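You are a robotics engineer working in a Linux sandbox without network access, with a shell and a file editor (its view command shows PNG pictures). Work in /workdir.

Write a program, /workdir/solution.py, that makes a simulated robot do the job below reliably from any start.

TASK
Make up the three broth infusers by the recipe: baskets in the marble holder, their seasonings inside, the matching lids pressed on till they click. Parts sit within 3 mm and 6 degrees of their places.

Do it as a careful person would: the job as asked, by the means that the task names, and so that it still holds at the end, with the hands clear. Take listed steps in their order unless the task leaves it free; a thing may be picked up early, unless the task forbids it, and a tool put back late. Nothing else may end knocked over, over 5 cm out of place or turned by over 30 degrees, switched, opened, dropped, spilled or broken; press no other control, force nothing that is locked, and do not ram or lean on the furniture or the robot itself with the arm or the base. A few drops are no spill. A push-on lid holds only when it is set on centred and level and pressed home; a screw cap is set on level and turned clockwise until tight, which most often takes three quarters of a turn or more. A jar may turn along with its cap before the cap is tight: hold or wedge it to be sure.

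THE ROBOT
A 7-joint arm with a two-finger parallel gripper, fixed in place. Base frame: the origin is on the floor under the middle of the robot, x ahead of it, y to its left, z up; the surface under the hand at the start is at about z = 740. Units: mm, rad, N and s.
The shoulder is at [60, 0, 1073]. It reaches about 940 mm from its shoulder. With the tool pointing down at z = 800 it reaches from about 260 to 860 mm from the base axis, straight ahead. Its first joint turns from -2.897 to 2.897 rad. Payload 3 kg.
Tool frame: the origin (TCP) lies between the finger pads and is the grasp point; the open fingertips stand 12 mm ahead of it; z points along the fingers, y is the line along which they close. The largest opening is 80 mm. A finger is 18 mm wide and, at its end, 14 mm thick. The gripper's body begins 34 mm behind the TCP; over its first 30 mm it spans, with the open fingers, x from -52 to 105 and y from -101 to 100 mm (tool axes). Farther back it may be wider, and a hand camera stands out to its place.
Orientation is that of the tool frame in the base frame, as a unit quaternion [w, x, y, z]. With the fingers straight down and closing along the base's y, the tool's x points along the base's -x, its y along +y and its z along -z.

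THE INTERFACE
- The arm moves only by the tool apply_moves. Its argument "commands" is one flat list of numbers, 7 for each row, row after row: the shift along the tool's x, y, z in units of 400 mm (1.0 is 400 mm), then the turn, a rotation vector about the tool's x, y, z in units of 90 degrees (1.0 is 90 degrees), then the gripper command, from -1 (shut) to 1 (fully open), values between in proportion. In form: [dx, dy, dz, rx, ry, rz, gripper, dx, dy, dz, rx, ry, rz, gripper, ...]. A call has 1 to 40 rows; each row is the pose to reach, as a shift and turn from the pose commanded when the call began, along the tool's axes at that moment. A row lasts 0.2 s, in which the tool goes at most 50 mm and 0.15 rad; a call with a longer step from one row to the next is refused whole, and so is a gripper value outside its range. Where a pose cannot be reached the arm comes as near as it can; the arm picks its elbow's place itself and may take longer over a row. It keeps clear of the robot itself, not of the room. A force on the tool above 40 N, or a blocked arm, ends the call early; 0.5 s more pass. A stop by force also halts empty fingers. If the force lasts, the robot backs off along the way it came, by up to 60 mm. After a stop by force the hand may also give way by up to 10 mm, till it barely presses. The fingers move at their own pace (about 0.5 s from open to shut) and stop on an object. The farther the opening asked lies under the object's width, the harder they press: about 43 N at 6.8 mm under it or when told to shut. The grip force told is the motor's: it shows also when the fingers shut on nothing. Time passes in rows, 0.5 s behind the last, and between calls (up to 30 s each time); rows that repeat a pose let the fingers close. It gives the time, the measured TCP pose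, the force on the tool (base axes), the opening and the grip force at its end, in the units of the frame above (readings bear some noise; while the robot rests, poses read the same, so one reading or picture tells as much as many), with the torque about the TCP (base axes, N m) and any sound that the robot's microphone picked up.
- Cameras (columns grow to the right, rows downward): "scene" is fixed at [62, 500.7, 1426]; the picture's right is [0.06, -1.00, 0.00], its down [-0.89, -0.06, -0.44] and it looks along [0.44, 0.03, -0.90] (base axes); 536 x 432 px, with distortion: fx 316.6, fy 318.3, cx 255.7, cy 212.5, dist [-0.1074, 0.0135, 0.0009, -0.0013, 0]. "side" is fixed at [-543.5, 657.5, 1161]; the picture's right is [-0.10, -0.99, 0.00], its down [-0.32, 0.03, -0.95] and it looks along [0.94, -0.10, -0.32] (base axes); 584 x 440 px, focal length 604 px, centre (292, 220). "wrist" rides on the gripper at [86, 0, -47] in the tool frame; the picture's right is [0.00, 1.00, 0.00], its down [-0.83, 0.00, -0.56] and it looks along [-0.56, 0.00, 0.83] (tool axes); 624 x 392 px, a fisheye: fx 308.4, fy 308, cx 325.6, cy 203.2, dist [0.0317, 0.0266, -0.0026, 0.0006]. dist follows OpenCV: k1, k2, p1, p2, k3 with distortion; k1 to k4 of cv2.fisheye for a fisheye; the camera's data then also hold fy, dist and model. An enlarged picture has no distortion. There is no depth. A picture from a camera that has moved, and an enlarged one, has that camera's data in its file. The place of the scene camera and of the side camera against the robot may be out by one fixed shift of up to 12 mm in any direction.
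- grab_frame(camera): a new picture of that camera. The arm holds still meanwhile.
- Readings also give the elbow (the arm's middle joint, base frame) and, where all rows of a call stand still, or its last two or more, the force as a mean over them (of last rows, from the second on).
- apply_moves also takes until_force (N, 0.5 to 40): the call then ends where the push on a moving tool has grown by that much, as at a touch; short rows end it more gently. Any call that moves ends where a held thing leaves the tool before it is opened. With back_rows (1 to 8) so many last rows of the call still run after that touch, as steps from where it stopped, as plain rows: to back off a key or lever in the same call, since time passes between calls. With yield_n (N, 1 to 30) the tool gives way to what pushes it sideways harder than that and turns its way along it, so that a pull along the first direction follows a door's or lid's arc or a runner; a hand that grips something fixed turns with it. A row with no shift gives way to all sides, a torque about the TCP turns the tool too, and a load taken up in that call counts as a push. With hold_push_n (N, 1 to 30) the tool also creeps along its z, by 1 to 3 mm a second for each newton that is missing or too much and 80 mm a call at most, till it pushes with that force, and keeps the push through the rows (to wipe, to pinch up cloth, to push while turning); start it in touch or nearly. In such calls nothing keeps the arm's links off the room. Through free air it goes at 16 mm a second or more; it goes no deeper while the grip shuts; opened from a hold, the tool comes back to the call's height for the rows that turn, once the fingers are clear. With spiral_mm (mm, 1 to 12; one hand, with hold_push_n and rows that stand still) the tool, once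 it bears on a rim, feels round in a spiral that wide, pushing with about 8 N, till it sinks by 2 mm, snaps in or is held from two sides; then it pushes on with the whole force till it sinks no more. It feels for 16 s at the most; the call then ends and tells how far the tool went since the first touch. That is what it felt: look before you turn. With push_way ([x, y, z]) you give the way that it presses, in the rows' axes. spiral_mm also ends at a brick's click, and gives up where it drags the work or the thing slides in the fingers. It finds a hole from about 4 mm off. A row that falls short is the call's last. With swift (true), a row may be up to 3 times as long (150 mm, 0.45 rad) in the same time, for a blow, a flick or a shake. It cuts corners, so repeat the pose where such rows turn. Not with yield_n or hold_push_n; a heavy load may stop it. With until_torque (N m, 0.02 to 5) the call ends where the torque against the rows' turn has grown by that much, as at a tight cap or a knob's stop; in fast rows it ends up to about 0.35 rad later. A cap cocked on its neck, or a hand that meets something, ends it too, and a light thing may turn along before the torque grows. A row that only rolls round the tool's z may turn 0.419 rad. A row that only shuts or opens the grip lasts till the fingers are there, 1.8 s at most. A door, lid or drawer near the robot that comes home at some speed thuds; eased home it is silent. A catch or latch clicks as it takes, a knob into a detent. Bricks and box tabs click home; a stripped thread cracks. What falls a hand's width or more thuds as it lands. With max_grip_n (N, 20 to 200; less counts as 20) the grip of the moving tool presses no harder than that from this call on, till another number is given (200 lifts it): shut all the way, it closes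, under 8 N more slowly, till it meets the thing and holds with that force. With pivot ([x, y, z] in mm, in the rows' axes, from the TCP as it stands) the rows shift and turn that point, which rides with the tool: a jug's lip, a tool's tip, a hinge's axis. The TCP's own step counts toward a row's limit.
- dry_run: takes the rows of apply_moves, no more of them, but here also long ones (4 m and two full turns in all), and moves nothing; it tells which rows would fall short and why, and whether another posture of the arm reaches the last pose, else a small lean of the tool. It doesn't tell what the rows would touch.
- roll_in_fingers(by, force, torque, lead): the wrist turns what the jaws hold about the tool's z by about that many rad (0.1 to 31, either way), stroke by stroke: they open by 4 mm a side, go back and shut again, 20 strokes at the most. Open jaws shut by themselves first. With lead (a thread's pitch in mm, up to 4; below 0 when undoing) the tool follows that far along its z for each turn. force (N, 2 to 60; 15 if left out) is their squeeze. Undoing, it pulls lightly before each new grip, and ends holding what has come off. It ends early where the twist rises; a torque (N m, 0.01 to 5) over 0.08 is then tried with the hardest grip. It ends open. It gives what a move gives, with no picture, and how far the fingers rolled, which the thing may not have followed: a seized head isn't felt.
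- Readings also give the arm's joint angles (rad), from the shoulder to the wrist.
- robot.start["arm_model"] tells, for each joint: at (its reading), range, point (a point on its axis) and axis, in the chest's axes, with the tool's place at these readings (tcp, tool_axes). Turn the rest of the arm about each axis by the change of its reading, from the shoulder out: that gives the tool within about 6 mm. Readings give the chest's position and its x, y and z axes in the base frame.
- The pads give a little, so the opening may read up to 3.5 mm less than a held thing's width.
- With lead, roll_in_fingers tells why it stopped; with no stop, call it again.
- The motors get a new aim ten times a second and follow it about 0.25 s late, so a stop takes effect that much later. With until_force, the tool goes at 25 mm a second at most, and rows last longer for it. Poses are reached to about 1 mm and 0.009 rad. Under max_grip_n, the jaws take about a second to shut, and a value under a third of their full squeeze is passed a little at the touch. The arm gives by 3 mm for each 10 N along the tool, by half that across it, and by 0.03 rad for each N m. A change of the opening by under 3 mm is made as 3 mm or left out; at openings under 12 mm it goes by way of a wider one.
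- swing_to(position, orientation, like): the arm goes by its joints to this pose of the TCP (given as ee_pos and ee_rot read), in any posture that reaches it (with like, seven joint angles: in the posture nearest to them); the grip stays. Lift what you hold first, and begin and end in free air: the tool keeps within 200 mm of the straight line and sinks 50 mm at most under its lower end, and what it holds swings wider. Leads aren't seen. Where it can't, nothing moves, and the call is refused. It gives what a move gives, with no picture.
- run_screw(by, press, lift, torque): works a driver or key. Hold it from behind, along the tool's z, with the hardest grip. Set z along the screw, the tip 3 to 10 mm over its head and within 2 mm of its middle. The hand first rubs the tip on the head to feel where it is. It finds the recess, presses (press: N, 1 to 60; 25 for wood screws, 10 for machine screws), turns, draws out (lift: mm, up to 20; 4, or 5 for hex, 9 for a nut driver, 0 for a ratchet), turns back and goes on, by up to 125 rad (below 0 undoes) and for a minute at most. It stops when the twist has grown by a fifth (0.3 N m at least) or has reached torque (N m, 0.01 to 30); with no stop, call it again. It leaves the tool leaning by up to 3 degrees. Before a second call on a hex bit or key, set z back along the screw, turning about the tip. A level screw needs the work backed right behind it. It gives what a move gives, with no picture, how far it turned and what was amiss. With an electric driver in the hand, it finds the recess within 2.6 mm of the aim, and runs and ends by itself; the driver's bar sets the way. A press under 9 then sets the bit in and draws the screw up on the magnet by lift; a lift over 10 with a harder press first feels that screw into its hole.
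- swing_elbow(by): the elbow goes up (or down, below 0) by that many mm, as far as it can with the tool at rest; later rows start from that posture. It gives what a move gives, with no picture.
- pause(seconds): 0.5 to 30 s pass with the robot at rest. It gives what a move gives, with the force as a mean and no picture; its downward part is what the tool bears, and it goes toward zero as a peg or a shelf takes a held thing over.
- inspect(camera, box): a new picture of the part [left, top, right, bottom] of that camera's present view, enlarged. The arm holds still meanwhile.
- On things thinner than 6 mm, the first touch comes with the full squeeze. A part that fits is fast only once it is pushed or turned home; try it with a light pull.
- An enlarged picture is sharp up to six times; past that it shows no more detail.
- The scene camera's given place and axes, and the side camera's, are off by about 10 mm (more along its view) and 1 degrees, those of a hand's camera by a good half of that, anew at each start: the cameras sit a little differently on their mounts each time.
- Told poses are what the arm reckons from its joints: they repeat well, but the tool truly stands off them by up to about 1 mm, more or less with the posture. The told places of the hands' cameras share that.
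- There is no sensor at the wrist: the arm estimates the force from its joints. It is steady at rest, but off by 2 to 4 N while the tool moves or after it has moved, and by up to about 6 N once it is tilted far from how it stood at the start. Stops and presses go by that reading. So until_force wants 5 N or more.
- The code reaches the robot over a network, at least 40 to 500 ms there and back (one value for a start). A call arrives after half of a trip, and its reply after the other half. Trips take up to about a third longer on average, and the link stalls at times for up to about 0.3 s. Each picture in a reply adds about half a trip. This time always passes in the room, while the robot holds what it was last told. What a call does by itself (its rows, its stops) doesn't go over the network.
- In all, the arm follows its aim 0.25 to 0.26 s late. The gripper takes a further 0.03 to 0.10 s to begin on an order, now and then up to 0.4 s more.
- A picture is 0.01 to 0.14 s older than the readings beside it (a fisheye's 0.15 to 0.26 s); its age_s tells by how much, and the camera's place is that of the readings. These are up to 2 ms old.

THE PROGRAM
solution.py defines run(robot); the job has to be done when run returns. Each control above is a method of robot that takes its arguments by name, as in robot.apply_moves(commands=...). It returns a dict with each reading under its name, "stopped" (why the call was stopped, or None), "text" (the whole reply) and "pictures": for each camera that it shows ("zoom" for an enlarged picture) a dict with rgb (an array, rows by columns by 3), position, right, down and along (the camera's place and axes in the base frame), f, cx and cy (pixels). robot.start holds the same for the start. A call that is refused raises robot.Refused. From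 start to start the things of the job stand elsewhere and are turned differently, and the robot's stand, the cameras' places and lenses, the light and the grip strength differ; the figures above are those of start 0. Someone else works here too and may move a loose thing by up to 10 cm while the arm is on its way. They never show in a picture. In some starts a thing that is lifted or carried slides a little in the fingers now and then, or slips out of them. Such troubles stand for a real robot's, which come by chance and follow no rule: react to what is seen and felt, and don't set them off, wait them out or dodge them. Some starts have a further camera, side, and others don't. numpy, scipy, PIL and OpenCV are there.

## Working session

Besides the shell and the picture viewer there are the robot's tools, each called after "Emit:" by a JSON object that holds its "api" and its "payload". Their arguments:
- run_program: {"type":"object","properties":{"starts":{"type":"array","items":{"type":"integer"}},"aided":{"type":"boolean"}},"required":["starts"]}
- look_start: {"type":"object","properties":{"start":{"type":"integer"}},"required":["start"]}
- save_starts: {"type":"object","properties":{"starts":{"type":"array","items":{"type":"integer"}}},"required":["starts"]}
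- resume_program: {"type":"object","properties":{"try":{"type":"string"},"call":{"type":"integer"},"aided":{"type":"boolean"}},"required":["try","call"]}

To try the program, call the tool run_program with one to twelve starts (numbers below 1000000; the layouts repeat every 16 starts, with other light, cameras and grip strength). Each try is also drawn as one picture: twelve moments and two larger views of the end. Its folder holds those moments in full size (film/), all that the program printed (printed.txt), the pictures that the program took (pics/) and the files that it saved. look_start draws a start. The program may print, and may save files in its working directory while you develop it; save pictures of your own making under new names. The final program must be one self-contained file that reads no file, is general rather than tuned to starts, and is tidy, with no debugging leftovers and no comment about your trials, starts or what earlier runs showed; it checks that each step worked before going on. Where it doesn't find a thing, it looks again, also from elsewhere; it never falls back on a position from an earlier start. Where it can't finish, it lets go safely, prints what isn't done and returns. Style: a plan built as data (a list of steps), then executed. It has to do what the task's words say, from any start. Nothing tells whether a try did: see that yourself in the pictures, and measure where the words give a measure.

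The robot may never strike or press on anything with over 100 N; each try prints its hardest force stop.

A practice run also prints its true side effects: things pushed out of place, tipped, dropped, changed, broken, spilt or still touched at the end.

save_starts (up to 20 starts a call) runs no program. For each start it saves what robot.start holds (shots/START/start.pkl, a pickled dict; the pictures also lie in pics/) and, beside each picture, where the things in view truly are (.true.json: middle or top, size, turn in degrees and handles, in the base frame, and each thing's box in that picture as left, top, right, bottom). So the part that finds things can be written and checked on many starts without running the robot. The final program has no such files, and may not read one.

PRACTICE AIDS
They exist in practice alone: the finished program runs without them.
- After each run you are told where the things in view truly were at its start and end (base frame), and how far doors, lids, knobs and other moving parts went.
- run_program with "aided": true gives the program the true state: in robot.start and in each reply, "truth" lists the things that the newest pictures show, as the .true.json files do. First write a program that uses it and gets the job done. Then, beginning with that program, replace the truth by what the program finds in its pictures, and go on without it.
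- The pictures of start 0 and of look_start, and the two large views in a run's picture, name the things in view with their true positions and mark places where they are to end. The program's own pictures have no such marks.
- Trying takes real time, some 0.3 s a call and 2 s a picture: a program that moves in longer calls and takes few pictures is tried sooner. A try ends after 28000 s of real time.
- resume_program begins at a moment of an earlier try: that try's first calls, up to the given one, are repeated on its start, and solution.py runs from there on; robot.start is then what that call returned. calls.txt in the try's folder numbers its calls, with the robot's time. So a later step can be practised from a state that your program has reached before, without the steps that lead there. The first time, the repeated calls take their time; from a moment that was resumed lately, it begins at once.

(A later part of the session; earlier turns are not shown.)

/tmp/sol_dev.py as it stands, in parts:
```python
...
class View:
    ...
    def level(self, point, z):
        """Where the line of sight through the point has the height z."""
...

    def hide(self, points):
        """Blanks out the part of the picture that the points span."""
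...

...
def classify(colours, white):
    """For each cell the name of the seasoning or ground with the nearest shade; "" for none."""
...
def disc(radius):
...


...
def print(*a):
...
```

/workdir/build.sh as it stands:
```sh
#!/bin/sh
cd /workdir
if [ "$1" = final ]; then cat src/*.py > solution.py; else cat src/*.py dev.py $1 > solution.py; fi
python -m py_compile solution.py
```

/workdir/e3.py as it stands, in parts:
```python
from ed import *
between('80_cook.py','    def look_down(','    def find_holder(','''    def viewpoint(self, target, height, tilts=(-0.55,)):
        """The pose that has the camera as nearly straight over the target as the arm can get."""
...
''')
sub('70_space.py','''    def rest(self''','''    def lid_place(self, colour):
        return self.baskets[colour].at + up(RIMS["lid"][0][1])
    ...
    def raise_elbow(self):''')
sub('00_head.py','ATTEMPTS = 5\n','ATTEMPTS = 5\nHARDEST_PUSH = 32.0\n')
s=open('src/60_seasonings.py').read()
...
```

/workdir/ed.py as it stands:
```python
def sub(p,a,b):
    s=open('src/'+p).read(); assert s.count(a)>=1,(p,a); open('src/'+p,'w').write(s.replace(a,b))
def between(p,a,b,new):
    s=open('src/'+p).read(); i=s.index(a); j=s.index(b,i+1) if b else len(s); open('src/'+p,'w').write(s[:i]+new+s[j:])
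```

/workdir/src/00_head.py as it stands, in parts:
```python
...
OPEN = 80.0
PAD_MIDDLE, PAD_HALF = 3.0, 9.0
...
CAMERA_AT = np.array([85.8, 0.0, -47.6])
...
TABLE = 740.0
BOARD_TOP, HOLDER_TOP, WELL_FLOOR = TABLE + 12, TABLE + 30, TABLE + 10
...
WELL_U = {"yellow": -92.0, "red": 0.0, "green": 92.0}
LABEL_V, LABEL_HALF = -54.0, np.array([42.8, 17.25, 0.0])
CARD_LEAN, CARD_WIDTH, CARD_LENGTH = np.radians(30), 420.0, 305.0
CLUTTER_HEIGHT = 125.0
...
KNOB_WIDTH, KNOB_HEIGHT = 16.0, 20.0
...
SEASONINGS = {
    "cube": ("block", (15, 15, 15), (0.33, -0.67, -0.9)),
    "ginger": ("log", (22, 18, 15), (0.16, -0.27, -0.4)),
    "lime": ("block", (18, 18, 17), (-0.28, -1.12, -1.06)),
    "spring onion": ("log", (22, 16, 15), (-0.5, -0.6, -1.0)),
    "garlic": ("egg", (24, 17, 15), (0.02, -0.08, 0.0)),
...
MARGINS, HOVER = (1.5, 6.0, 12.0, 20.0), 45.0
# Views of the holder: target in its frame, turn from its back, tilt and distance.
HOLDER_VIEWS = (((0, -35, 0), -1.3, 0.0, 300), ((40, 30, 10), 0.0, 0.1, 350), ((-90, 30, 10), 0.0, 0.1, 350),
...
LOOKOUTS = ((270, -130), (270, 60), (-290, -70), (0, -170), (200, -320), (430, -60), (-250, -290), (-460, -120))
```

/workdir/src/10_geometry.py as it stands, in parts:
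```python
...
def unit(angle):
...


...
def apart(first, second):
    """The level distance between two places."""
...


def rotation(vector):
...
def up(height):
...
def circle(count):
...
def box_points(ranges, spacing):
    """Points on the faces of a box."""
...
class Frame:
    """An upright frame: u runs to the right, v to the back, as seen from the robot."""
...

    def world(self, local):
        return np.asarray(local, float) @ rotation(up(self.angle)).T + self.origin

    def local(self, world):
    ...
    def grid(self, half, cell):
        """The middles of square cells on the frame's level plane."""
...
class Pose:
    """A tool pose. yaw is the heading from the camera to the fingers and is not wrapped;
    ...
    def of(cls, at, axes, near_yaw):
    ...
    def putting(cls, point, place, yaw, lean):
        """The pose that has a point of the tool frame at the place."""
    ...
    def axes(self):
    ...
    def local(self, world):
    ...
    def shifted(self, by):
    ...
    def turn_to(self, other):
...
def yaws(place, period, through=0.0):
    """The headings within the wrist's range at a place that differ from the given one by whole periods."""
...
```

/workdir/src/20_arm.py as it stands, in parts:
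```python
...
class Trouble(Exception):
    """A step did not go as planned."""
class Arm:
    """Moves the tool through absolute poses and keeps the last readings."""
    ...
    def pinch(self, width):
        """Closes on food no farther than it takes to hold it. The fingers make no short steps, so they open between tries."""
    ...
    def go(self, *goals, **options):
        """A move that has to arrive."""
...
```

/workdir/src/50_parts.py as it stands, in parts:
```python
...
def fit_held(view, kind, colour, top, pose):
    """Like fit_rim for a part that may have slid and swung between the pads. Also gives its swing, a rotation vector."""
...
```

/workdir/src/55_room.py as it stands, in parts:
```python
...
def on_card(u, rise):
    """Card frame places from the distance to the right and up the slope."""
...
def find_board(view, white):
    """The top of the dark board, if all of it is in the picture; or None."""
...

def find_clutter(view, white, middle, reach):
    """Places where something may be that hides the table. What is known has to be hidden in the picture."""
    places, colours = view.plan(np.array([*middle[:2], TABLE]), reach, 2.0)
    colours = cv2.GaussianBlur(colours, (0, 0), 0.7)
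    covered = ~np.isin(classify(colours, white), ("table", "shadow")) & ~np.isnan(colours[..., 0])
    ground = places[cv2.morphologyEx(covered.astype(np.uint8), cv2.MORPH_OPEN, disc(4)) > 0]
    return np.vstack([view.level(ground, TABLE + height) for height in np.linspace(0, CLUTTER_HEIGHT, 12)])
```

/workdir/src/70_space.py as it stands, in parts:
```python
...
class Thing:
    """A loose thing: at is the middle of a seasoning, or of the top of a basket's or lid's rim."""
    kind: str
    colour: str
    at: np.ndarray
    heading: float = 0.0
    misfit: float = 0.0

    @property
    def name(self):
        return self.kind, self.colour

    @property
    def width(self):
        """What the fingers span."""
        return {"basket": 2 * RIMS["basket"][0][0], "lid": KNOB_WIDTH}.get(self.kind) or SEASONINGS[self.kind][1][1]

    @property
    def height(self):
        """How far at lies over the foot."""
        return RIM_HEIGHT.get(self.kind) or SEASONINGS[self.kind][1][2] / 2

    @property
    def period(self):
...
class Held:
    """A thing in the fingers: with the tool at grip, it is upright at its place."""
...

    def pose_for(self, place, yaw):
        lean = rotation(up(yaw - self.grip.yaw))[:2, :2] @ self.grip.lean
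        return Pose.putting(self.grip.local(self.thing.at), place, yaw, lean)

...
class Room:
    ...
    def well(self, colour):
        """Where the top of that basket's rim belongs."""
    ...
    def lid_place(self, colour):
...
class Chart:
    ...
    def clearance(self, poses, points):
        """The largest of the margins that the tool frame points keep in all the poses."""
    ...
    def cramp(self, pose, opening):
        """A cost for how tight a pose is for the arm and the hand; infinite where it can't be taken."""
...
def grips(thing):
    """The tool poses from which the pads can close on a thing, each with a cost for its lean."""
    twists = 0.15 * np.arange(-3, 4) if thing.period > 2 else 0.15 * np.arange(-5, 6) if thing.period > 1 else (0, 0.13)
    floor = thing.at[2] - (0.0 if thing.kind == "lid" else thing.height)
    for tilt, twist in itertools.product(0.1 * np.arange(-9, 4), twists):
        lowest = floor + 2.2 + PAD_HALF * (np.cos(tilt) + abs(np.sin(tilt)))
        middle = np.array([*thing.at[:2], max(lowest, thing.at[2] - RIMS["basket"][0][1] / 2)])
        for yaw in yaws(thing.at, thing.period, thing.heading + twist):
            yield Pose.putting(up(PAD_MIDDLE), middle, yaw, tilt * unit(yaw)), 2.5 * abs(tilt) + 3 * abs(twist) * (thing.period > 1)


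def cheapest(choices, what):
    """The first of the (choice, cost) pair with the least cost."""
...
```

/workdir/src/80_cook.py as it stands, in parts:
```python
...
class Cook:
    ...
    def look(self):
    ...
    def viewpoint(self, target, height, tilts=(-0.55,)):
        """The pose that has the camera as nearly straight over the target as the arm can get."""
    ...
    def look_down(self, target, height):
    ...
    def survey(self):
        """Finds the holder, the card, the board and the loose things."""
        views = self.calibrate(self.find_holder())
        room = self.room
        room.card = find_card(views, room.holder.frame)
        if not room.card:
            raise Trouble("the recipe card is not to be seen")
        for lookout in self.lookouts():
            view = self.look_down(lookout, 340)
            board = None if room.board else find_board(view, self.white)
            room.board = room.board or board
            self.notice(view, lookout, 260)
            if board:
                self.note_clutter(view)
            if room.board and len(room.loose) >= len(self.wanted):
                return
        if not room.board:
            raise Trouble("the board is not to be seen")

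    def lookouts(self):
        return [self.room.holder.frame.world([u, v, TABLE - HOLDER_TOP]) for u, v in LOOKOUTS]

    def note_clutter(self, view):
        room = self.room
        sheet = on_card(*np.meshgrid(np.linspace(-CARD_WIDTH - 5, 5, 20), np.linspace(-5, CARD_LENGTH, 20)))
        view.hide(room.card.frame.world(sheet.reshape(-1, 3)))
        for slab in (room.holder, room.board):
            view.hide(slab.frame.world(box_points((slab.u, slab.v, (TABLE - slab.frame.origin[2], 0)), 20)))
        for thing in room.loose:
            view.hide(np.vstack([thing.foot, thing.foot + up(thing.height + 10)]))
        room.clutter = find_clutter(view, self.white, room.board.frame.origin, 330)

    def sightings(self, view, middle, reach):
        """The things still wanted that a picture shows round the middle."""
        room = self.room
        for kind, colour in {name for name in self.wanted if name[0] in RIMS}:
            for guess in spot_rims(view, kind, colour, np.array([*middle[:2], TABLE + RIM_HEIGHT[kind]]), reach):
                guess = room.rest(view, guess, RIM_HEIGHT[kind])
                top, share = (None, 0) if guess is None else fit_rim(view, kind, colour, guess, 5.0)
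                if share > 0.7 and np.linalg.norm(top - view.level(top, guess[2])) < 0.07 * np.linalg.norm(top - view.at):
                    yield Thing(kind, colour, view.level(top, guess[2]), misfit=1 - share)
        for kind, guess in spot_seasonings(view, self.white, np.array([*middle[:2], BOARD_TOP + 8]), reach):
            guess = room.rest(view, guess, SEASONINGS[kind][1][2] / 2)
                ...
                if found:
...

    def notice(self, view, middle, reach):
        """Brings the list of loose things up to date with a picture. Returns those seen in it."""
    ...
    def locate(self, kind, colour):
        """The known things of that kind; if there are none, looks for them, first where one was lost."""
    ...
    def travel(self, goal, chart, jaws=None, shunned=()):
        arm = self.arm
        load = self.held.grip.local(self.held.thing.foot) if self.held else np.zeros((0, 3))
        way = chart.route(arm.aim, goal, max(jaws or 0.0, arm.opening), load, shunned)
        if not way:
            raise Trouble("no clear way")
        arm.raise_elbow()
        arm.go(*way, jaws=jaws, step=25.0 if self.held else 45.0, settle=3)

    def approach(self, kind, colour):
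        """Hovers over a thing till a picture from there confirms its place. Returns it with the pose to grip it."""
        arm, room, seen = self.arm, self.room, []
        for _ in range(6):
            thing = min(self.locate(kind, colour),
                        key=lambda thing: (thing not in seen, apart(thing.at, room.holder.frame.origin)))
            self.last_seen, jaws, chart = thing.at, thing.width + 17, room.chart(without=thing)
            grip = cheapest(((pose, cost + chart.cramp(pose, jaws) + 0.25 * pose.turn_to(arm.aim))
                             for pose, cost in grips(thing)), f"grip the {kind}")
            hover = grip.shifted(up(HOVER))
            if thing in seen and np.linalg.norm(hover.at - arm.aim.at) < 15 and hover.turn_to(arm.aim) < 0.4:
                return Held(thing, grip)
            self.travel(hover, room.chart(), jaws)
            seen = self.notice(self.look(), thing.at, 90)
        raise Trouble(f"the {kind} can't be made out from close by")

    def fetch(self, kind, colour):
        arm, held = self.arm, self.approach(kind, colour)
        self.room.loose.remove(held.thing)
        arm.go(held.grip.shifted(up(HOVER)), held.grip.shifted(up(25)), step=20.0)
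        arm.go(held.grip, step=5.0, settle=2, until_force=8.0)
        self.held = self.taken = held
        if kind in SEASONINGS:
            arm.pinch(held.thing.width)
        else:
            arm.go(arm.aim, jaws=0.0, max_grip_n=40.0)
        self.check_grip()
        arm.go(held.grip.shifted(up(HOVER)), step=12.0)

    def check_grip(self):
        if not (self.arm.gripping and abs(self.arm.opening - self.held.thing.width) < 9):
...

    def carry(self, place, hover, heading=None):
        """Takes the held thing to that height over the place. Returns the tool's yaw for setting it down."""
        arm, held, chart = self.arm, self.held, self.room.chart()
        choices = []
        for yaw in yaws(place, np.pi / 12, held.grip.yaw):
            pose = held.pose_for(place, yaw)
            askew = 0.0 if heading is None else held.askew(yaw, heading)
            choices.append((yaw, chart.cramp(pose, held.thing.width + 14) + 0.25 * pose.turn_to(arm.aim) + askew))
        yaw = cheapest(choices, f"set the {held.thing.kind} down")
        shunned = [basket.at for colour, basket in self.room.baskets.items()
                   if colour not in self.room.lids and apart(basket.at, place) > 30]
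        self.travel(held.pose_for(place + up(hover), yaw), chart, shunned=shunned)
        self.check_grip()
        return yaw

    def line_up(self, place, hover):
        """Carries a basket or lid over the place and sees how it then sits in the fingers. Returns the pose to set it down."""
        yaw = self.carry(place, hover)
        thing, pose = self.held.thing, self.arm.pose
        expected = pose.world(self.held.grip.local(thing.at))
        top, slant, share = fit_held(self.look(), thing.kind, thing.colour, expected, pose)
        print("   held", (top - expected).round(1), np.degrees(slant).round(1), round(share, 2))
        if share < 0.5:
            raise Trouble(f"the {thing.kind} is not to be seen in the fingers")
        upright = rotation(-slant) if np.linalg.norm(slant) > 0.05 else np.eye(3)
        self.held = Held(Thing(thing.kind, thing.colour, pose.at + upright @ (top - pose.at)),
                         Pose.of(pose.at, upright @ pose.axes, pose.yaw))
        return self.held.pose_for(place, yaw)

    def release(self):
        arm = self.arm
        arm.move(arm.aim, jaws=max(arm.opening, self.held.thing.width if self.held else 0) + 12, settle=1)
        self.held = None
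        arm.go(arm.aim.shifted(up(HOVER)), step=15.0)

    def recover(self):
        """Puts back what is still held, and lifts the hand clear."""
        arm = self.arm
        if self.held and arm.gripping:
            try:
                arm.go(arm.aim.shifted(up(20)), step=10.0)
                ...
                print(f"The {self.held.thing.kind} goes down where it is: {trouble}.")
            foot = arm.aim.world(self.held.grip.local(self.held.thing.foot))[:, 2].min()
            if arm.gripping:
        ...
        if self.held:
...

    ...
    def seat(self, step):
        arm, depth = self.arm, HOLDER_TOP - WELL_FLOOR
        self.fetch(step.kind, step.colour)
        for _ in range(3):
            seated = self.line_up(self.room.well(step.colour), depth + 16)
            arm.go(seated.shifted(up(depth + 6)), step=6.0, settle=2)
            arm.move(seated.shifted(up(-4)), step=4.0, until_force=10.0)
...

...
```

View /workdir/v/a.png

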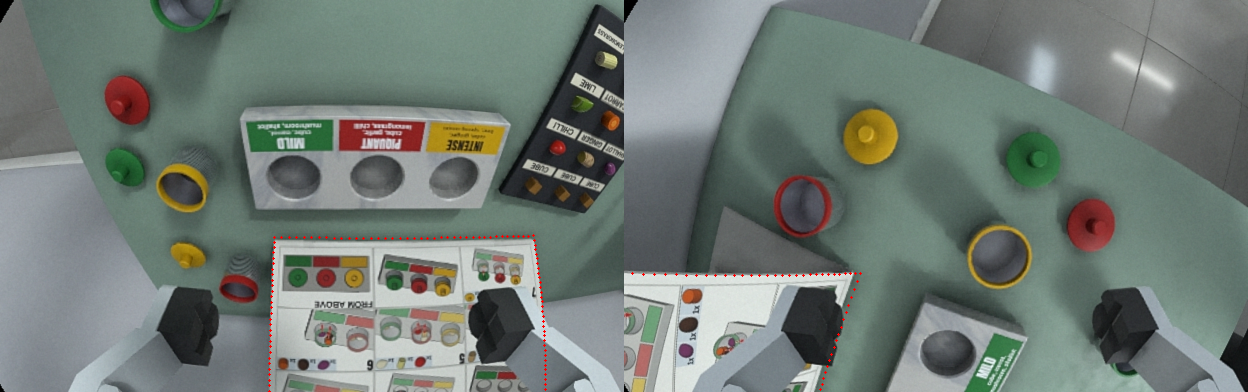

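```bash
cd /workdir && cat > e4.py <<'E'
from ed import *
between('55_room.py','def find_clutter(',None,'''def find_clutter(views, white, middle, reach):
    """Places where something hides the table in one picture while none shows it bare.
    What is known has to be hidden in the pictures."""
    places = np.vstack([Frame(np.array([*middle[:2], TABLE + height])).grid((reach, reach), 3.0)
                        for height in np.linspace(0, CLUTTER_HEIGHT, 12)])
    covered, bare = [], []
    for view in views:
        colours = cv2.GaussianBlur(view.colours(places), (0, 0), 0.5)
        bare.append(np.isin(classify(colours, white), ("table", "shadow")))
        covered.append(~np.isnan(colours[..., 0]) & (apart(view.level(places, TABLE), middle) < reach))
    taken = np.any(covered, 0) & ~np.any(bare, 0)
    return places[cv2.morphologyEx(taken.astype(np.uint8), cv2.MORPH_OPEN, disc(2)) > 0]


''')
between('80_cook.py','        for lookout in self.lookouts():\n            view = self.look_down(lookout, 340)','    def sightings(','''        for lookout in self.lookouts():
            view = self.look_down(lookout, 340)
            board = None if room.board else find_board(view, self.white)
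            room.board = room.board or board
            self.notice(view, lookout, 260)
            if board:
                beyond = 1.5 * board.frame.origin - 0.5 * room.holder.frame.origin
                self.note_clutter([view, self.look_down(beyond, 340)])
            if room.board and len(room.loose) >= len(self.wanted):
                return
        if not room.board:
            raise Trouble("the board is not to be seen")

    def lookouts(self):
        return [self.room.holder.frame.world([u, v, TABLE - HOLDER_TOP]) for u, v in LOOKOUTS]

    def note_clutter(self, views):
        room = self.room
        sheet = on_card(*np.meshgrid(np.linspace(-CARD_WIDTH - 5, 5, 20), np.linspace(-5, CARD_LENGTH, 20)))
        known = [room.card.frame.world(sheet.reshape(-1, 3)),
                 *(slab.frame.world(box_points((slab.u, slab.v, (TABLE - slab.frame.origin[2], 0)), 20))
                   for slab in (room.holder, room.board)),
                 *(np.vstack([thing.foot, thing.foot + up(thing.height + 10)]) for thing in room.loose)]
        for view, points in itertools.product(views, known):
            view.hide(points)
        room.clutter = find_clutter(views, self.white, room.board.frame.origin, 360)

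''')
sub('70_space.py','0.1 * np.arange(-9, 4), twists','0.1 * np.arange(-9, 9), twists')
sub('70_space.py','''            yield Pose.putting(up(PAD_MIDDLE), middle, yaw, tilt * unit(yaw)), 2.5 * abs(tilt) + 3 * abs(twist) * (thing.period > 1)''',
'''            cost = 2.5 * abs(tilt) + 3 * (tilt > STEEPEST_LOOK) + 3 * abs(twist) * (thing.period > 1)
            yield Pose.putting(up(PAD_MIDDLE), middle, yaw, tilt * unit(yaw)), cost''')
sub('00_head.py','# Views of the holder','''# The greatest tilt of the tool towards the camera's side at which the camera still looks down on what is gripped.
STEEPEST_LOOK = 0.35
# Views of the holder''')
sub('10_geometry.py','''    def world(self, local):
        return local @ self.axes.T + self.at
''','''    @property
    def tilt(self):
        """The lean away from the camera's side."""
        return self.lean @ unit(self.yaw)

    def world(self, local):
        return local @ self.axes.T + self.at
''')
between('80_cook.py','    def approach(','    def check_grip(','''    def approach(self, kind, colour):
        """Hovers over a thing till a picture from there confirms its place. Returns it with the pose to grip it."""
        arm, room, seen = self.arm, self.room, []
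        for _ in range(6):
            thing = min(self.locate(kind, colour),
                        key=lambda thing: (thing not in seen, apart(thing.at, room.holder.frame.origin)))
            self.last_seen, chart = thing.at, room.chart(without=thing)
            grip = cheapest(((pose, cost + chart.cramp(pose, thing.jaws) + 0.25 * pose.turn_to(arm.aim))
                             for pose, cost in grips(thing)), f"grip the {kind}")
            hover = grip.shifted(up(HOVER)) if grip.tilt < STEEPEST_LOOK else self.viewpoint(thing.at, 170)
            if thing in seen and np.linalg.norm(hover.at - arm.aim.at) < 15 and hover.turn_to(arm.aim) < 0.4:
                return Held(thing, grip)
            self.travel(hover, room.chart(), thing.jaws if grip.tilt < STEEPEST_LOOK else OPEN)
            seen = self.notice(self.look(), thing.at, 90)
        raise Trouble(f"the {kind} can't be made out from close by")

    def fetch(self, kind, colour):
        arm, held = self.arm, self.approach(kind, colour)
        self.travel(held.grip.shifted(up(HOVER)), self.room.chart(), held.thing.jaws)
        self.room.loose.remove(held.thing)
        arm.go(held.grip, step=5.0, settle=2, until_force=8.0)
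        self.held = self.taken = held
        if kind in SEASONINGS:
            arm.pinch(held.thing.width)
        else:
            arm.go(arm.aim, jaws=0.0, max_grip_n=40.0)
        self.check_grip()
        arm.go(held.grip.shifted(up(HOVER)), step=12.0)

''')
sub('70_space.py','''    @property
    def height(self):''','''    @property
    def jaws(self):
        """The opening with which the fingers go round it."""
        return self.width + 17

    @property
    def height(self):''')
between('80_cook.py','    def carry(','    def release(','''    def carry(self, place, hover, heading=None):
        """Takes the held thing to that height over the place. Returns the tool's yaw for setting it down."""
        yaw = self.yaw_for(place, heading)
        self.haul(self.held.pose_for(place + up(hover), yaw), place)
        return yaw

    def yaw_for(self, place, heading=None):
        held, chart, choices = self.held, self.room.chart(), []
        for yaw in yaws(place, np.pi / 12, held.grip.yaw):
            pose = held.pose_for(place, yaw)
            askew = 0.0 if heading is None else held.askew(yaw, heading)
            choices.append((yaw, chart.cramp(pose, held.thing.width + 14) + 0.25 * pose.turn_to(self.arm.aim) + askew))
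        return cheapest(choices, f"set the {held.thing.kind} down")

    def haul(self, goal, place):
        """Travels with the held thing, but not over any open basket other than one at the place."""
        shunned = [basket.at for colour, basket in self.room.baskets.items()
                   if colour not in self.room.lids and apart(basket.at, place) > 30]
        self.travel(goal, self.room.chart(), shunned=shunned)
        self.check_grip()

    def show_lid(self, place):
        """Holds the lid near the place, where the camera sees nothing of its colour behind it."""
        held, room, yaw = self.held, self.room, self.yaw_for(place)
        label = room.holder.frame.world(box_points(np.c_[-LABEL_HALF, LABEL_HALF], 10) + [WELL_U[held.thing.colour], LABEL_V, 0])
        alike = np.vstack([label, place + 30 * circle(24), place + 30 * circle(24) - up(15)])
        chart, choices = room.chart(), []
        for aside in np.vstack([reach * circle(12) for reach in (50, 70, 90, 110, 130)]):
            spot = place + aside + up(45)
            pose = held.pose_for(spot, yaw)
            camera = pose.world(CAMERA_AT)
            behind = camera + (alike - camera) * (spot[2] - camera[2]) / (alike[:, 2:] - camera[2])
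            if (apart(behind, spot).min() > 40 and chart.clearance([pose], held.load) > MARGINS[1]
                    and all(apart(pose.at, basket.at) > 60 for colour, basket in room.baskets.items() if colour not in room.lids)):
                choices.append((pose, (apart(spot, place) + 0.3 * apart(spot, self.arm.aim.at)) / 40 + chart.cramp(pose, KNOB_WIDTH)))
        self.haul(cheapest(choices, "look at the lid"), place)

    def measure_held(self):
        """Sees how the basket or lid now sits in the fingers."""
        thing, pose = self.held.thing, self.arm.pose
        expected = pose.world(self.held.grip.local(thing.at))
        top, slant, share = fit_held(self.look(), thing.kind, thing.colour, expected, pose)
        print("   held", (top - expected).round(1), np.degrees(slant).round(1), round(share, 2))
        if share > 0.45:
            upright = rotation(-slant) if np.linalg.norm(slant) > 0.05 else np.eye(3)
            self.held = Held(Thing(thing.kind, thing.colour, pose.at + upright @ (top - pose.at)),
                             Pose.of(pose.at, upright @ pose.axes, pose.yaw))

''')
sub('70_space.py','''    def pose_for(self''','''    @property
    def load(self):
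        """Its foot in the tool frame."""
        return self.grip.local(self.thing.foot)

    def pose_for(self''')
sub('80_cook.py','load = self.held.grip.local(self.held.thing.foot) if self.held','load = self.held.load if self.held')
sub('80_cook.py','arm.aim.world(self.held.grip.local(self.held.thing.foot))','arm.aim.world(self.held.load)')
sub('80_cook.py','''        arm, depth = self.arm, HOLDER_TOP - WELL_FLOOR
''','''        arm, well, depth = self.arm, self.room.well(step.colour), HOLDER_TOP - WELL_FLOOR
''')
sub('80_cook.py','''            seated = self.line_up(self.room.well(step.colour), depth + 16)
''','''            yaw = self.carry(well, depth + 16)
            if self.held.grip.tilt < STEEPEST_LOOK:
                self.measure_held()
            seated = self.held.pose_for(well, yaw)
''')
sub('80_cook.py','''        arm = self.arm
        self.fetch(step.kind, step.colour)
        for _ in range(3):
            closed = self.line_up(self.room.lid_place(step.colour), 25)
            arm.go(closed.shifted(up(12)), step=6.0, settle=2)
''','''        arm, place = self.arm, self.room.lid_place(step.colour)
        self.fetch(step.kind, step.colour)
        for _ in range(3):
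            self.show_lid(place)
            self.measure_held()
            closed = self.held.pose_for(place, self.carry(place, 25))
            arm.go(closed.shifted(up(12)), step=6.0, settle=2)
''')
E
python e4.py && ./build.sh && python - <<'E'
import re
print(open('/workdir/t14.py').read()[:1500])
E
```

```text
# offline: planner feasibility with logged room and true places
from dv import *
from t9 import N
import time
cal=pickle.load(open('cal6.pkl','rb'))
for s in (9,4):
    L={e['tag']:e for e in pickle.load(open(f'runs/006_start{s}/log.pkl','rb'))}; m,o,a=cal[s]; H=Frame(o,a)
    V={t:View(e['pic'],m) for t,e in L.items() if 'dist' in e['pic']}
    for t,v in V.items():
        for P in finger_points(80): v.hide(Pose(*L[t]['aim']).world(P))
    c=Cook.__new__(Cook); c.wanted=[(step.kind, step.colour if step.kind in RIMS else "") for step in PLAN]
    c.white=np.median([np.nanmedian(V[t+'f'].colours(H.world([[[u,v,0] for u in (-132,-46,46,132) for v in range(-28,40,4)]])),(0,1)) for t in ('c0','c1','c2','c3','c4','c5')],0)
    R=c.room=Room(H); R.card=find_card([V[k] for k in ('s1','c1f','c2f','c4f','c5f')],H); R.board=find_board(V['bd'],c.white)
    t=time.time()
    for tag,l in zip(('pr','pf','bd'),c.lookouts()): c.notice(V[tag],l,260)
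    c.note_clutter(V['bd']); print(len(R.loose),time.time()-t)
    for th in R.loose:
        t=time.time(); ch=R.chart(without=th); jaws=th.width+17
        G=sorted(((cost+ch.cramp(p,jaws),i,p) for i,(p,cost) in enumerate(grips(th))))
        cst,_,p=G[0]; print(th.kind,th.colour,H.local(th.at)[:2].round(),'cost %.1f n %d yaw %.2f tilt %.2f str %.0f'%(cst,sum(g[0]<99 for g in G),p.yaw-azimuth(p.at),p.lean@unit(p.yaw),p.posture()[0]),ch.clearance([p],BODY_POINTS),round(time.time()-t,1))
```

Emit:
{"api": "run_program", "payload": {"starts": [1,2,4,5]}}

```text
start 1: the program ran to its end; ended at 254 s after 128 calls; force stops 0; side effects: none; picture: runs/017_start1/film.png
truly, at the start (base frame, mm): yellow infuser basket middle [722.0, -82.0, 767.0], turned -88.0 degrees; bouillon cube middle [769.0, 485.0, 759.0], turned -104.0 degrees; ginger chunk middle [713.0, 422.0, 760.0], turned -91.0 degrees; lime chunk middle [657.0, 358.0, 761.0], turned -78.0 degrees; spring onion chunk middle [589.0, 474.0, 760.0], turned -65.0 degrees; red infuser basket middle [896.0, -90.0, 767.0], turned -75.0 degrees; bouillon cube middle [772.0, 425.0, 759.0], turned -102.0 degrees; small peeled clove middle [649.0, 478.0, 760.0], turned -89.0 degrees; lemongrass chunk middle [597.0, 354.0, 759.0], turned -76.0 degrees; red cherry pepper middle [716.0, 362.0, 760.0], turned -63.0 degrees; green infuser basket middle [545.0, -81.0, 767.0], turned -114.0 degrees; bouillon cube middle [776.0, 365.0, 759.0], turned -100.0 degrees; carrot chunk middle [653.0, 418.0, 759.0], turned -87.0 degrees; mushroom cap middle [593.0, 414.0, 760.0], turned -74.0 degrees; small shallot middle [709.0, 481.0, 760.0], turned -111.0 degrees; yellow infuser lid middle [838.0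, -185.0, 755.0], turned -111.0 degrees
truly, at the end (base frame, mm): yellow infuser basket middle [726.0, 203.0, 777.0], turned -87.0 degrees; bouillon cube middle [769.0, 485.0, 759.0], turned -104.0 degrees; ginger chunk middle [713.0, 422.0, 760.0], turned -91.0 degrees; lime chunk middle [657.0, 358.0, 761.0], turned -78.0 degrees; spring onion chunk middle [589.0, 474.0, 760.0], turned -65.0 degrees; red infuser basket middle [726.0, 111.0, 777.0], turned -105.0 degrees; bouillon cube middle [741.0, 103.0, 761.0], turned -108.0 degrees; small peeled clove middle [649.0, 478.0, 760.0], turned -89.0 degrees; lemongrass chunk middle [597.0, 354.0, 759.0], turned -76.0 degrees; red cherry pepper middle [716.0, 362.0, 760.0], turned -63.0 degrees; green infuser basket middle [726.0, 18.0, 777.0], turned -114.0 degrees; bouillon cube middle [738.0, 11.0, 761.0], turned -114.0 degrees; carrot chunk middle [653.0, 418.0, 759.0], turned -87.0 degrees; mushroom cap middle [593.0, 414.0, 760.0], turned -74.0 degrees; small shallot middle [709.0, 481.0, 760.0], turned -111.0 degrees; yellow infuser lid middle [838.0, -185.0, 755.0], turned -111.0 degrees
Could not seat the basket of the green infuser: the basket does not go into its well.
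Could not add the cube of the yellow infuser: no room to grip the cube.
Could not add the cube of the yellow infuser: no room to grip the cube.
Could not add the cube of the yellow infuser: no room to grip the cube.
Could not add the cube of the yellow infuser: no room to grip the cube.
Could not add the cube of the yellow infuser: no room to grip the cube.
Not done: add the cube of the yellow infuser.
Not done: add the spring onion of the yellow infuser.
Not done: add the lime of the yellow infuser.
Not done: add the ginger of the yellow infuser.
Not done: add the chilli of the red infuser.
Not done: add the lemongrass of the red infuser.
Not done: add the garlic of the red infuser.
Not done: add the shallot of the green infuser.
Not done: add the mushroom of the green infuser.
Not done: add the carrot of the green infuser.
Not done: press the lid of the green infuser.
Not done: press the lid of the red infuser.
Not done: press the lid of the yellow infuser.

start 2: the program ran to its end; ended at 928 s after 518 calls; force stops 0; side effects: none; picture: runs/017_start2/film.png
truly, at the start (base frame, mm): yellow infuser basket middle [723.0, -107.0, 767.0], turned -96.0 degrees; bouillon cube middle [765.0, 444.0, 759.0], turned -120.0 degrees; ginger chunk middle [694.0, 398.0, 760.0], turned -107.0 degrees; lime chunk middle [623.0, 351.0, 761.0], turned -94.0 degrees; spring onion chunk middle [589.0, 481.0, 760.0], turned -81.0 degrees; red infuser basket middle [917.0, -81.0, 767.0], turned -112.0 degrees; bouillon cube middle [752.0, 385.0, 759.0], turned -118.0 degrees; small peeled clove middle [647.0, 468.0, 760.0], turned -105.0 degrees; lemongrass chunk middle [564.0, 364.0, 759.0], turned -92.0 degrees; red cherry pepper middle [681.0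, 339.0, 760.0], turned -79.0 degrees; green infuser basket middle [528.0, -55.0, 767.0], turned -95.0 degrees; bouillon cube middle [740.0, 326.0, 759.0], turned -116.0 degrees; carrot chunk middle [635.0, 410.0, 759.0], turned -103.0 degrees; mushroom cap middle [576.0, 422.0, 760.0], turned -90.0 degrees; small shallot middle [706.0, 456.0, 760.0], turned -127.0 degrees; yellow infuser lid middle [888.0, -169.0, 755.0], turned -87.0 degrees
truly, at the end (base frame, mm): yellow infuser basket middle [727.0, 202.0, 777.0], turned -95.0 degrees; bouillon cube middle [736.0, 193.0, 761.0], turned 171.0 degrees; ginger chunk middle [742.0, 209.0, 763.0], turned 141.0 degrees; lime chunk middle [722.0, 209.0, 763.0], turned -96.0 degrees; spring onion chunk middle [712.0, 193.0, 764.0], turned -97.0 degrees; red infuser basket middle [727.0, 110.0, 777.0], turned -7.0 degrees; bouillon cube middle [738.0, 101.0, 761.0], turned -98.0 degrees; small peeled clove middle [744.0, 118.0, 766.0], turned 56.0 degrees; lemongrass chunk middle [722.0, 118.0, 761.0], turned -3.0 degrees; red cherry pepper middle [719.0, 103.0, 762.0], turned -4.0 degrees; green infuser basket middle [727.0, 18.0, 777.0], turned -94.0 degrees; bouillon cube middle [735.0, 11.0, 761.0], turned -107.0 degrees; carrot chunk middle [740.0, 11.0, 779.0], turned -102.0 degrees; mushroom cap middle [731.0, 34.0, 764.0], turned -28.0 degrees; small shallot middle [710.0, 24.0, 762.0], turned -100.0 degrees; yellow infuser lid middle [894.0, -171.0, 755.0], turned -87.0 degrees
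Could not seat the basket of the green infuser: the basket does not go into its well.
Could not seat the basket of the green infuser: the basket does not go into its well.
Could not seat the basket of the yellow infuser: the basket does not go into its well.
Could not seat the basket of the yellow infuser: the basket does not go into its well.
Could not seat the basket of the yellow infuser: the basket does not go into its well.
Could not add the chilli of the red infuser: stopped in row 1: the held thing left the tool; the commanded pose is now the measured one.
Could not press the lid of the yellow infuser: no room to set the lid down.
Could not press the lid of the yellow infuser: no room to set the lid down.
Could not press the lid of the yellow infuser: no room to set the lid down.
Could not press the lid of the yellow infuser: no room to set the lid down.
Could not press the lid of the yellow infuser: no room to set the lid down.
Not done: press the lid of the yellow infuser.

start 4: the program ran to its end; ended at 606 s after 330 calls; force stops 0; side effects: inf mushroom broken; picture: runs/017_start4/film.png
truly, at the start (base frame, mm): yellow infuser basket middle [586.0, 431.0, 767.0], turned -38.0 degrees; bouillon cube middle [240.0, 855.0, 759.0], turned -73.0 degrees; ginger chunk middle [225.0, 772.0, 760.0], turned -60.0 degrees; lime chunk middle [211.0, 688.0, 761.0], turned -47.0 degrees; spring onion chunk middle [93.0, 752.0, 760.0], turned -34.0 degrees; red infuser basket middle [638.0, 498.0, 767.0], turned -32.0 degrees; bouillon cube middle [275.0, 806.0, 759.0], turned -71.0 degrees; small peeled clove middle [142.0, 786.0, 760.0], turned -58.0 degrees; lemongrass chunk middle [162.0, 654.0, 759.0], turned -45.0 degrees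; red cherry pepper middle [260.0, 723.0, 760.0], turned -32.0 degrees; green infuser basket middle [448.0, 330.0, 767.0], turned -23.0 degrees; bouillon cube middle [309.0, 757.0, 759.0], turned -69.0 degrees; carrot chunk middle [176.0, 737.0, 759.0], turned -56.0 degrees; mushroom cap middle [127.0, 703.0, 760.0], turned -43.0 degrees; small shallot middle [191.0, 821.0, 760.0], turned -80.0 degrees; yellow infuser lid middle [764.0, 447.0, 755.0], turned -31.0 degrees
truly, at the end (base frame, mm): yellow infuser basket middle [370.0, 656.0, 777.0], turned -38.0 degrees; bouillon cube middle [387.0, 660.0, 761.0], turned -170.0 degrees; ginger chunk middle [370.0, 669.0, 762.0], turned -97.0 degrees; lime chunk middle [356.0, 654.0, 763.0], turned -58.0 degrees; spring onion chunk middle [371.0, 644.0, 762.0], turned 46.0 degrees; red infuser basket middle [436.0, 591.0, 777.0], turned -32.0 degrees; bouillon cube middle [448.0, 591.0, 761.0], turned -45.0 degrees; small peeled clove middle [441.0, 604.0, 765.0], turned -133.0 degrees; lemongrass chunk middle [422.0, 599.0, 762.0], turned 65.0 degrees; red cherry pepper middle [435.0, 580.0, 764.0], turned 24.0 degrees; green infuser basket middle [500.0, 525.0, 777.0], turned -23.0 degrees; bouillon cube middle [511.0, 525.0, 761.0], turned -151.0 degrees; carrot chunk middle [494.0, 541.0, 764.0], turned -167.0 degrees; mushroom cap middle [485.0, 519.0, 777.0], turned -43.0 degrees; small shallot middle [488.0, 521.0, 762.0], turned -36.0 degrees; yellow infuser lid middle [370.0, 656.0, 813.0], turned -31.0 degrees
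Could not add the chilli of the red infuser: stopped in row 2: the held thing left the tool; the commanded pose is now the measured one.
Could not add the garlic of the red infuser: stopped in row 1: the held thing left the tool; the commanded pose is now the measured one.
Could not add the mushroom of the green infuser: stopped in row 1: the held thing left the tool; the commanded pose is now the measured one.

start 5: the program ran to its end; ended at 561 s after 281 calls; force stops 0; side effects: none; picture: runs/017_start5/film.png
truly, at the start (base frame, mm): yellow infuser basket middle [561.0, 446.0, 767.0], turned -43.0 degrees; bouillon cube middle [186.0, 835.0, 759.0], turned -59.0 degrees; ginger chunk middle [192.0, 750.0, 760.0], turned -46.0 degrees; lime chunk middle [198.0, 666.0, 761.0], turned -33.0 degrees; spring onion chunk middle [68.0, 699.0, 760.0], turned -20.0 degrees; red infuser basket middle [651.0, 503.0, 767.0], turned -19.0 degrees; bouillon cube middle [231.0, 796.0, 759.0], turned -57.0 degrees; small peeled clove middle [108.0, 744.0, 760.0], turned -44.0 degrees; lemongrass chunk middle [159.0, 620.0, 759.0], turned -31.0 degrees; red cherry pepper middle [238.0, 711.0, 760.0], turned -18.0 degrees; green infuser basket middle [454.0, 385.0, 767.0], turned -16.0 degrees; bouillon cube middle [277.0, 756.0, 759.0], turned -55.0 degrees; carrot chunk middle [153.0, 705.0, 759.0], turned -42.0 degrees; mushroom cap middle [114.0, 660.0, 760.0], turned -29.0 degrees; small shallot middle [147.0, 789.0, 760.0], turned -66.0 degrees; yellow infuser lid middle [775.0, 513.0, 755.0], turned -64.0 degrees
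truly, at the end (base frame, mm): yellow infuser basket middle [371.0, 656.0, 777.0], turned -43.0 degrees; bouillon cube middle [385.0, 663.0, 761.0], turned -137.0 degrees; ginger chunk middle [371.0, 658.0, 775.0], turned -130.0 degrees; lime chunk middle [364.0, 668.0, 759.0], turned 18.0 degrees; spring onion chunk middle [364.0, 639.0, 764.0], turned -34.0 degrees; red infuser basket middle [436.0, 592.0, 777.0], turned -19.0 degrees; bouillon cube middle [446.0, 592.0, 761.0], turned -53.0 degrees; small peeled clove middle [449.0, 589.0, 776.0], turned -137.0 degrees; lemongrass chunk middle [431.0, 608.0, 765.0], turned 9.0 degrees; red cherry pepper middle [421.0, 583.0, 762.0], turned 159.0 degrees; green infuser basket middle [501.0, 527.0, 777.0], turned -16.0 degrees; bouillon cube middle [511.0, 527.0, 761.0], turned -67.0 degrees; carrot chunk middle [498.0, 542.0, 764.0], turned 23.0 degrees; mushroom cap middle [500.0, 509.0, 764.0], turned 20.0 degrees; small shallot middle [487.0, 525.0, 762.0], turned -39.0 degrees; yellow infuser lid middle [371.0, 656.0, 813.0], turned -79.0 degrees
```

```bash
cd /workdir && cat > lg.sh <<'E'
#!/bin/sh
# lg.sh RUN 'from' 'to' : condensed log
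sed -n "/$2/,/$3/p" runs/$1/log.txt | sed -e 's/\] \[[-0-9. ]*\]\( stopped.*\| heard.*\|\)$/]\1/' -e "s/{'until_force': \([0-9]*\).0}/uf\1/" -e "s/{'max_grip_n': \([0-9]*\).0}/mg\1/" -e 's/ {} / /' -e 's/  */ /g' -e 's/; the commanded.*//' | cut -c1-150 | head -${4:-40}
E
chmod +x lg.sh; ./lg.sh 017_start2 'seat the basket of the green' 'XX' 26; echo; ./lg.sh 017_start4 '== add the mushroom' '== add the carrot' 30; grep -h "mg\|max_grip_n': 20" runs/017_start4/log.txt | awk '{for(i=1;i<=NF;i++) if($i~/^[jog][0-9]/) printf "%s ",$i; printf "| "}'
```

```text
 == seat the basket of the green infuser cpu 21
 25 t62 18 j76 [527.1 -54.7 837.6] err [-1.9 0.1 0.4] y3.13 l0.00 o76.0 g0 [-0. 0. 0.]
 26 look 12
 27 t65 4 j76 [528. -54.7 837.7] err [0.2 0.3 0.5] y3.13 l0.01 o76.0 g0 [-0. 0. -0.]
 28 t68 12 uf8 j76 [527.9 -55.2 791.7] err [ 0.1 -0.2 -0.5] y3.13 l0.00 o76.0 g0 [-0. -0. -0.]
 29 t69 1 mg40 j0 [527.9 -55.2 791.8] err [0. 0. 0.1] y3.13 l0.00 o57.2 g41 [-0. -0. -0.]
 30 t70 4 j0 [526.9 -55. 837.3] err [-0.9 0. 0. ] y3.13 l0.00 o57.2 g40 [-2. 1. -1.]
 31 t74 12 j0 [727.3 17.3 838.5] err [ 0.7 -0.9 0.1] y2.98 l0.01 o57.2 g40 [-1. -0. -0.]
 32 look 13
 held [ 0.1 -0.4 0.3] [-0.2 -1.2 -0. ] 0.93
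 33 t75 4 j0 [726.4 19.7 828.7] err [-0.1 1.1 0.6] y2.98 l0.01 o57.2 g40 [-1. 0. 1.]
 34 t77 8 uf10 j0 [726.5 18.3 817.9] err [-0. -0.3 19.8] y2.98 l0.01 o57.2 g40 [-1. -1. 0.] stopped in row 6: the force on the tool changed by as much
 seat dz [-0. -0.3 15.8]
 35 t78 4 j0 [727.1 19.3 837.8] err [ 0.6 0.7 -0.3] y2.98 l0.01 o57.2 g40 [-1. 1. -0.]
 36 t80 4 j0 [726. 18.4 837.6] err [-0.5 -0.2 -0.5] y2.98 l0.01 o57.2 g40 [-2. -0. -1.]
 37 look 14
 held [-0.2 0.1 -0.1] [-0.2 -1.3 -0. ] 0.91
 38 t82 4 j0 [726.5 18.5 828.6] err [-0.2 -0. 0.4] y2.98 l0.01 o57.2 g40 [-0. -0. -0.]
 39 t83 8 uf10 j0 [726.9 18.5 818.2] err [ 0.2 -0. 20. ] y2.98 l0.01 o57.2 g40 [-1. 1. 1.] stopped in row 5: the force on the tool changed by as much 
 seat dz [ 0.2 -0. 16. ]
 40 t85 4 j0 [726.2 18.5 837.9] err [-0.5 -0. -0.3] y2.98 l0.01 o57.2 g40 [ 1. 0. -1.]
 41 t86 4 j0 [727.2 18.5 838.5] err [ 0.5 -0. 0.3] y2.98 l0.01 o57.2 g40 [ 0. -0. -0.]
 42 look 15
 held [ 0.3 -0. -0. ] [-0.2 -1.4 -0. ] 0.92
 43 t88 4 j0 [726.3 18.7 828.2] err [-0.1 0.1 0. ] y2.98 l0.01 o57.2 g40 [-1. -1. 1.]
 44 t90 8 uf10 j0 [726.8 18.2 817.9] err [ 0.4 -0.4 19.7] y2.98 l0.01 o57.2 g40 [-1. -1. 1.] stopped in row 6: the force on the tool changed by as muc

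 == add the mushroom of the green infuser cpu 39
 230 t444 12 j38 [125.7 701.7 809.9] err [-1.2 -0.9 -1.3] y1.82 l0.00 o38.1 g0 [-2. 0. -1.]
 231 look 47
 232 t446 4 j38 [128.9 702.7 811.2] err [0.9 0. 0. ] y1.82 l0.00 o38.1 g0 [-2. -0. -1.]
 233 t449 12 uf8 j38 [127.3 703. 766.6] err [-0.7 0.3 0.4] y1.82 l0.00 o38.1 g0 [-2. -0. -2.]
 234 t451 1 mg20 j18 [127.6 702.6 766.5] err [ 0.3 -0.4 -0.1] y1.82 l0.01 o15.4 g22 [-3. 0. -3.] stopped in row 1: the held thing left the tool
Could not add the mushroom of the green infuser: stopped in row 1: the held thing left the tool
 235 t452 2 j18 [127.8 702.4 786.8] err [ 0.2 -0.2 0.3] y1.83 l0.01 o18.6 g0 [-3. -1. -2.]
 236 t453 4 j18 [128. 702.8 810.9] err [-0. 0.1 -0.3] y1.82 l0.00 o18.6 g0 [-4. -1. -2.]
 237 t454 2 j33 [128. 702.8 810.9] err [0. 0. 0.] y1.82 l0.00 o32.7 g0 [-4. -0. -2.]
 238 t456 3 j33 [127.9 703.1 856. ] err [-0.1 0.3 0.1] y1.82 l0.00 o32.7 g0 [-1. 0. -1.]
 239 t457 1 j33 [128.1 703.2 855.8] err [ 0.2 0.1 -0.2] y1.82 l0.00 o32.7 g0 [-1. 0. -2.]
 240 t460 11 j80 [435.5 517.7 880.8] err [-0.3 -0.6 -0. ] y2.33 l0.34 o79.7 g0 [-1. -0. -1.]
 241 look 48
 basket [92. -0.9 35.1] 0.98
 changed 0
 242 t463 13 j80 [ 80.7 697.7 1023.2] err [ 0.6 1.2 -1.4] y1.73 l0.55 o79.7 g0 [-3. 0. -0.]
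 243 look 49
 244 elbow t466 [ 0.4 -0.1 0.4] [ -14. 219. 1304.] [ 14. 221. 1309.] [ 1.9 0.5 -0.2 1.5 -0.5 1.1 -1.4] None
 245 t468 8 j38 [126.5 702.7 812. ] err [0.1 0.9 0.8] y1.85 l0.01 o39.7 g0 [-2. -1. -0.]
 246 look 50
 247 t470 4 j38 [127.8 702.2 810.6] err [-0.3 -0.2 -0.6] y1.82 l0.00 o36.7 g0 [-2. 1. -1.]
 248 t473 11 uf8 j38 [127.4 702.6 766.2] err [-0.7 0.2 0. ] y1.82 l0.00 o36.7 g0 [-2. 0. -2.]
 249 t474 1 mg20 j18 [127.5 702.6 766.3] err [0.1 0. 0.1] y1.82 l0.00 o18.9 g0 [-2. 0. -2.]
 250 t475 1 j24 [127.5 702.6 766.3] err [0. 0. 0.] y1.82 l0.00 o23.8 g0 [-2. -0. -2.]
 251 t476 1 mg20 j17 [128.5 702.3 766.6] err [ 1. -0.3 0.3] y1.83 l0.00 o18.9 g0 [-2. 0. -2.]
 252 t477 1 j24 [128.5 702.3 766.6] err [0. 0. 0.] y1.83 l0.00 o23.8 g0 [-2. -0. -2.]
 253 t478 1 mg20 j16 [128.4 702.3 766.5] err [-0.1 0. -0.1] y1.83 l0.00 o16.2 g14 [-2. 0. -2.]
 254 t480 4 j16 [128.1 702.6 810.4] err [ 0. 0.2 -0.8] y1.82 l0.01 o16.7 g5 [-0. 2. -2.]
 255 t486 23 j16 [488.8 526. 837.8] err [-0.2 0.2 0.3] y2.41 l0.01 o16.7 g5 [-2. 1. 0.]
j12 o13.8 g10 | j12 o14.0 g8 | j12 o13.8 g11 | j14 o14.9 g9 | j16 o17.0 g6 | j16 o16.7 g10 | j16 o15.9 g14 | j16 o15.9 g0 | j14 o13.5 g39 | j14 o14.9 g4 | j14 o11.9 g26 | j14 o14.3 g0 | j13 o13.2 g4 | j12 o13.0 g7 | j14 o15.4 g6 | j18 o15.4 g22 | j18 o18.9 g0 | j17 o18.9 g0 | j16 o16.2 g14 | j18 o18.9 g15 | 
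```

```bash
cd /workdir && cat > x1.py <<'E'
def run(robot):
    arm=Arm(robot); arm.jaws=38
    arm.go(arm.aim.shifted(up(40)))
    for mg in (200.0,20.0):
        out=[]
        for a,b in ((38,18.5),(38,17.7),(37,19),(36,17),(24,17),(24,18.5),(24,20),(24,15.5),(30,12.5),(32,13.5)):
            arm.go(arm.aim,jaws=60,max_grip_n=200.0); arm.go(arm.aim,jaws=a); o0=arm.opening
            arm.go(arm.aim,jaws=b,max_grip_n=mg); o1=arm.opening; arm.go(arm.aim,settle=2); o2=arm.opening
            out.append(f"{a}({o0:.1f})>{b}: {o1:.1f} {o2:.1f}")
        builtins.print(mg,' | '.join(out))
    arm.go(arm.aim,jaws=38,max_grip_n=200.0); arm.go(arm.aim.shifted(up(-40)),settle=2)
    for b in (20,19,18,17):
        arm.go(arm.aim,jaws=b); r=(arm.opening,arm.reply['grasp_force']); arm.go(arm.aim,settle=2)
        builtins.print(b,r,arm.opening,arm.reply['grasp_force']); arm.go(arm.aim,jaws=25)
E
./build.sh x1.py
```

```text
(no output)
```

Emit:
{"api": "resume_program", "payload": {"try": "017_start4", "call": 233}}

```text
start 4: the program ran to its end; ended at 561 s after 95 calls; force stops 0; side effects: none; picture: runs/018_start4/film.png
truly, at the start (base frame, mm): yellow infuser basket middle [586.0, 431.0, 767.0], turned -38.0 degrees; bouillon cube middle [240.0, 855.0, 759.0], turned -73.0 degrees; ginger chunk middle [225.0, 772.0, 760.0], turned -60.0 degrees; lime chunk middle [211.0, 688.0, 761.0], turned -47.0 degrees; spring onion chunk middle [93.0, 752.0, 760.0], turned -34.0 degrees; red infuser basket middle [638.0, 498.0, 767.0], turned -32.0 degrees; bouillon cube middle [275.0, 806.0, 759.0], turned -71.0 degrees; small peeled clove middle [142.0, 786.0, 760.0], turned -58.0 degrees; lemongrass chunk middle [162.0, 654.0, 759.0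], turned -45.0 degrees; red cherry pepper middle [260.0, 723.0, 760.0], turned -32.0 degrees; green infuser basket middle [448.0, 330.0, 767.0], turned -23.0 degrees; bouillon cube middle [309.0, 757.0, 759.0], turned -69.0 degrees; carrot chunk middle [176.0, 737.0, 759.0], turned -56.0 degrees; mushroom cap middle [127.0, 703.0, 760.0], turned -43.0 degrees; small shallot middle [191.0, 821.0, 760.0], turned -80.0 degrees; yellow infuser lid middle [764.0, 447.0, 755.0], turned -31.0 degrees
truly, at the end (base frame, mm): yellow infuser basket middle [370.0, 656.0, 777.0], turned -38.0 degrees; bouillon cube middle [387.0, 660.0, 761.0], turned -169.0 degrees; ginger chunk middle [370.0, 669.0, 762.0], turned -97.0 degrees; lime chunk middle [356.0, 654.0, 763.0], turned -58.0 degrees; spring onion chunk middle [371.0, 644.0, 762.0], turned 47.0 degrees; red infuser basket middle [435.0, 591.0, 777.0], turned -32.0 degrees; bouillon cube middle [448.0, 591.0, 761.0], turned -45.0 degrees; small peeled clove middle [441.0, 604.0, 765.0], turned -134.0 degrees; lemongrass chunk middle [422.0, 599.0, 762.0], turned 65.0 degrees; red cherry pepper middle [435.0, 580.0, 764.0], turned 24.0 degrees; green infuser basket middle [500.0, 526.0, 777.0], turned -23.0 degrees; bouillon cube middle [511.0, 526.0, 761.0], turned -152.0 degrees; carrot chunk middle [176.0, 737.0, 759.0], turned -56.0 degrees; mushroom cap middle [128.0, 702.0, 760.0], turned -43.0 degrees; small shallot middle [490.0, 524.0, 762.0], turned -39.0 degrees; yellow infuser lid middle [764.0, 447.0, 755.0], turned -31.0 degrees
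200.0 38(38.1)>18.5: 18.9 18.9 | 38(38.1)>17.7: 18.1 18.1 | 37(36.7)>19: 18.6 18.6 | 36(36.5)>17: 17.6 17.6 | 24(23.8)>17: 16.7 16.7 | 24(23.8)>18.5: 18.9 18.9 | 24(24.3)>20: 20.5 20.5 | 24(24.3)>15.5: 15.4 15.4 | 30(30.0)>12.5: 12.2 12.2 | 32(31.9)>13.5: 13.8 13.8
20.0 38(37.5)>18.5: 18.6 18.6 | 38(38.1)>17.7: 18.1 18.1 | 37(36.7)>19: 18.9 18.9 | 36(35.9)>17: 16.7 16.7 | 24(23.5)>17: 18.6 18.6 | 24(23.5)>18.5: 18.6 18.6 | 24(23.8)>20: 19.7 19.7 | 24(23.8)>15.5: 15.9 15.9 | 30(30.5)>12.5: 12.4 12.4 | 32(32.1)>13.5: 13.2 13.2
20 (20.2, 0.9) 20.2 0.7
19 (18.6, 6.5) 18.6 6.4
18 (18.9, 4.9) 18.9 4.7
17 (18.6, 6.7) 18.6 6.4
```

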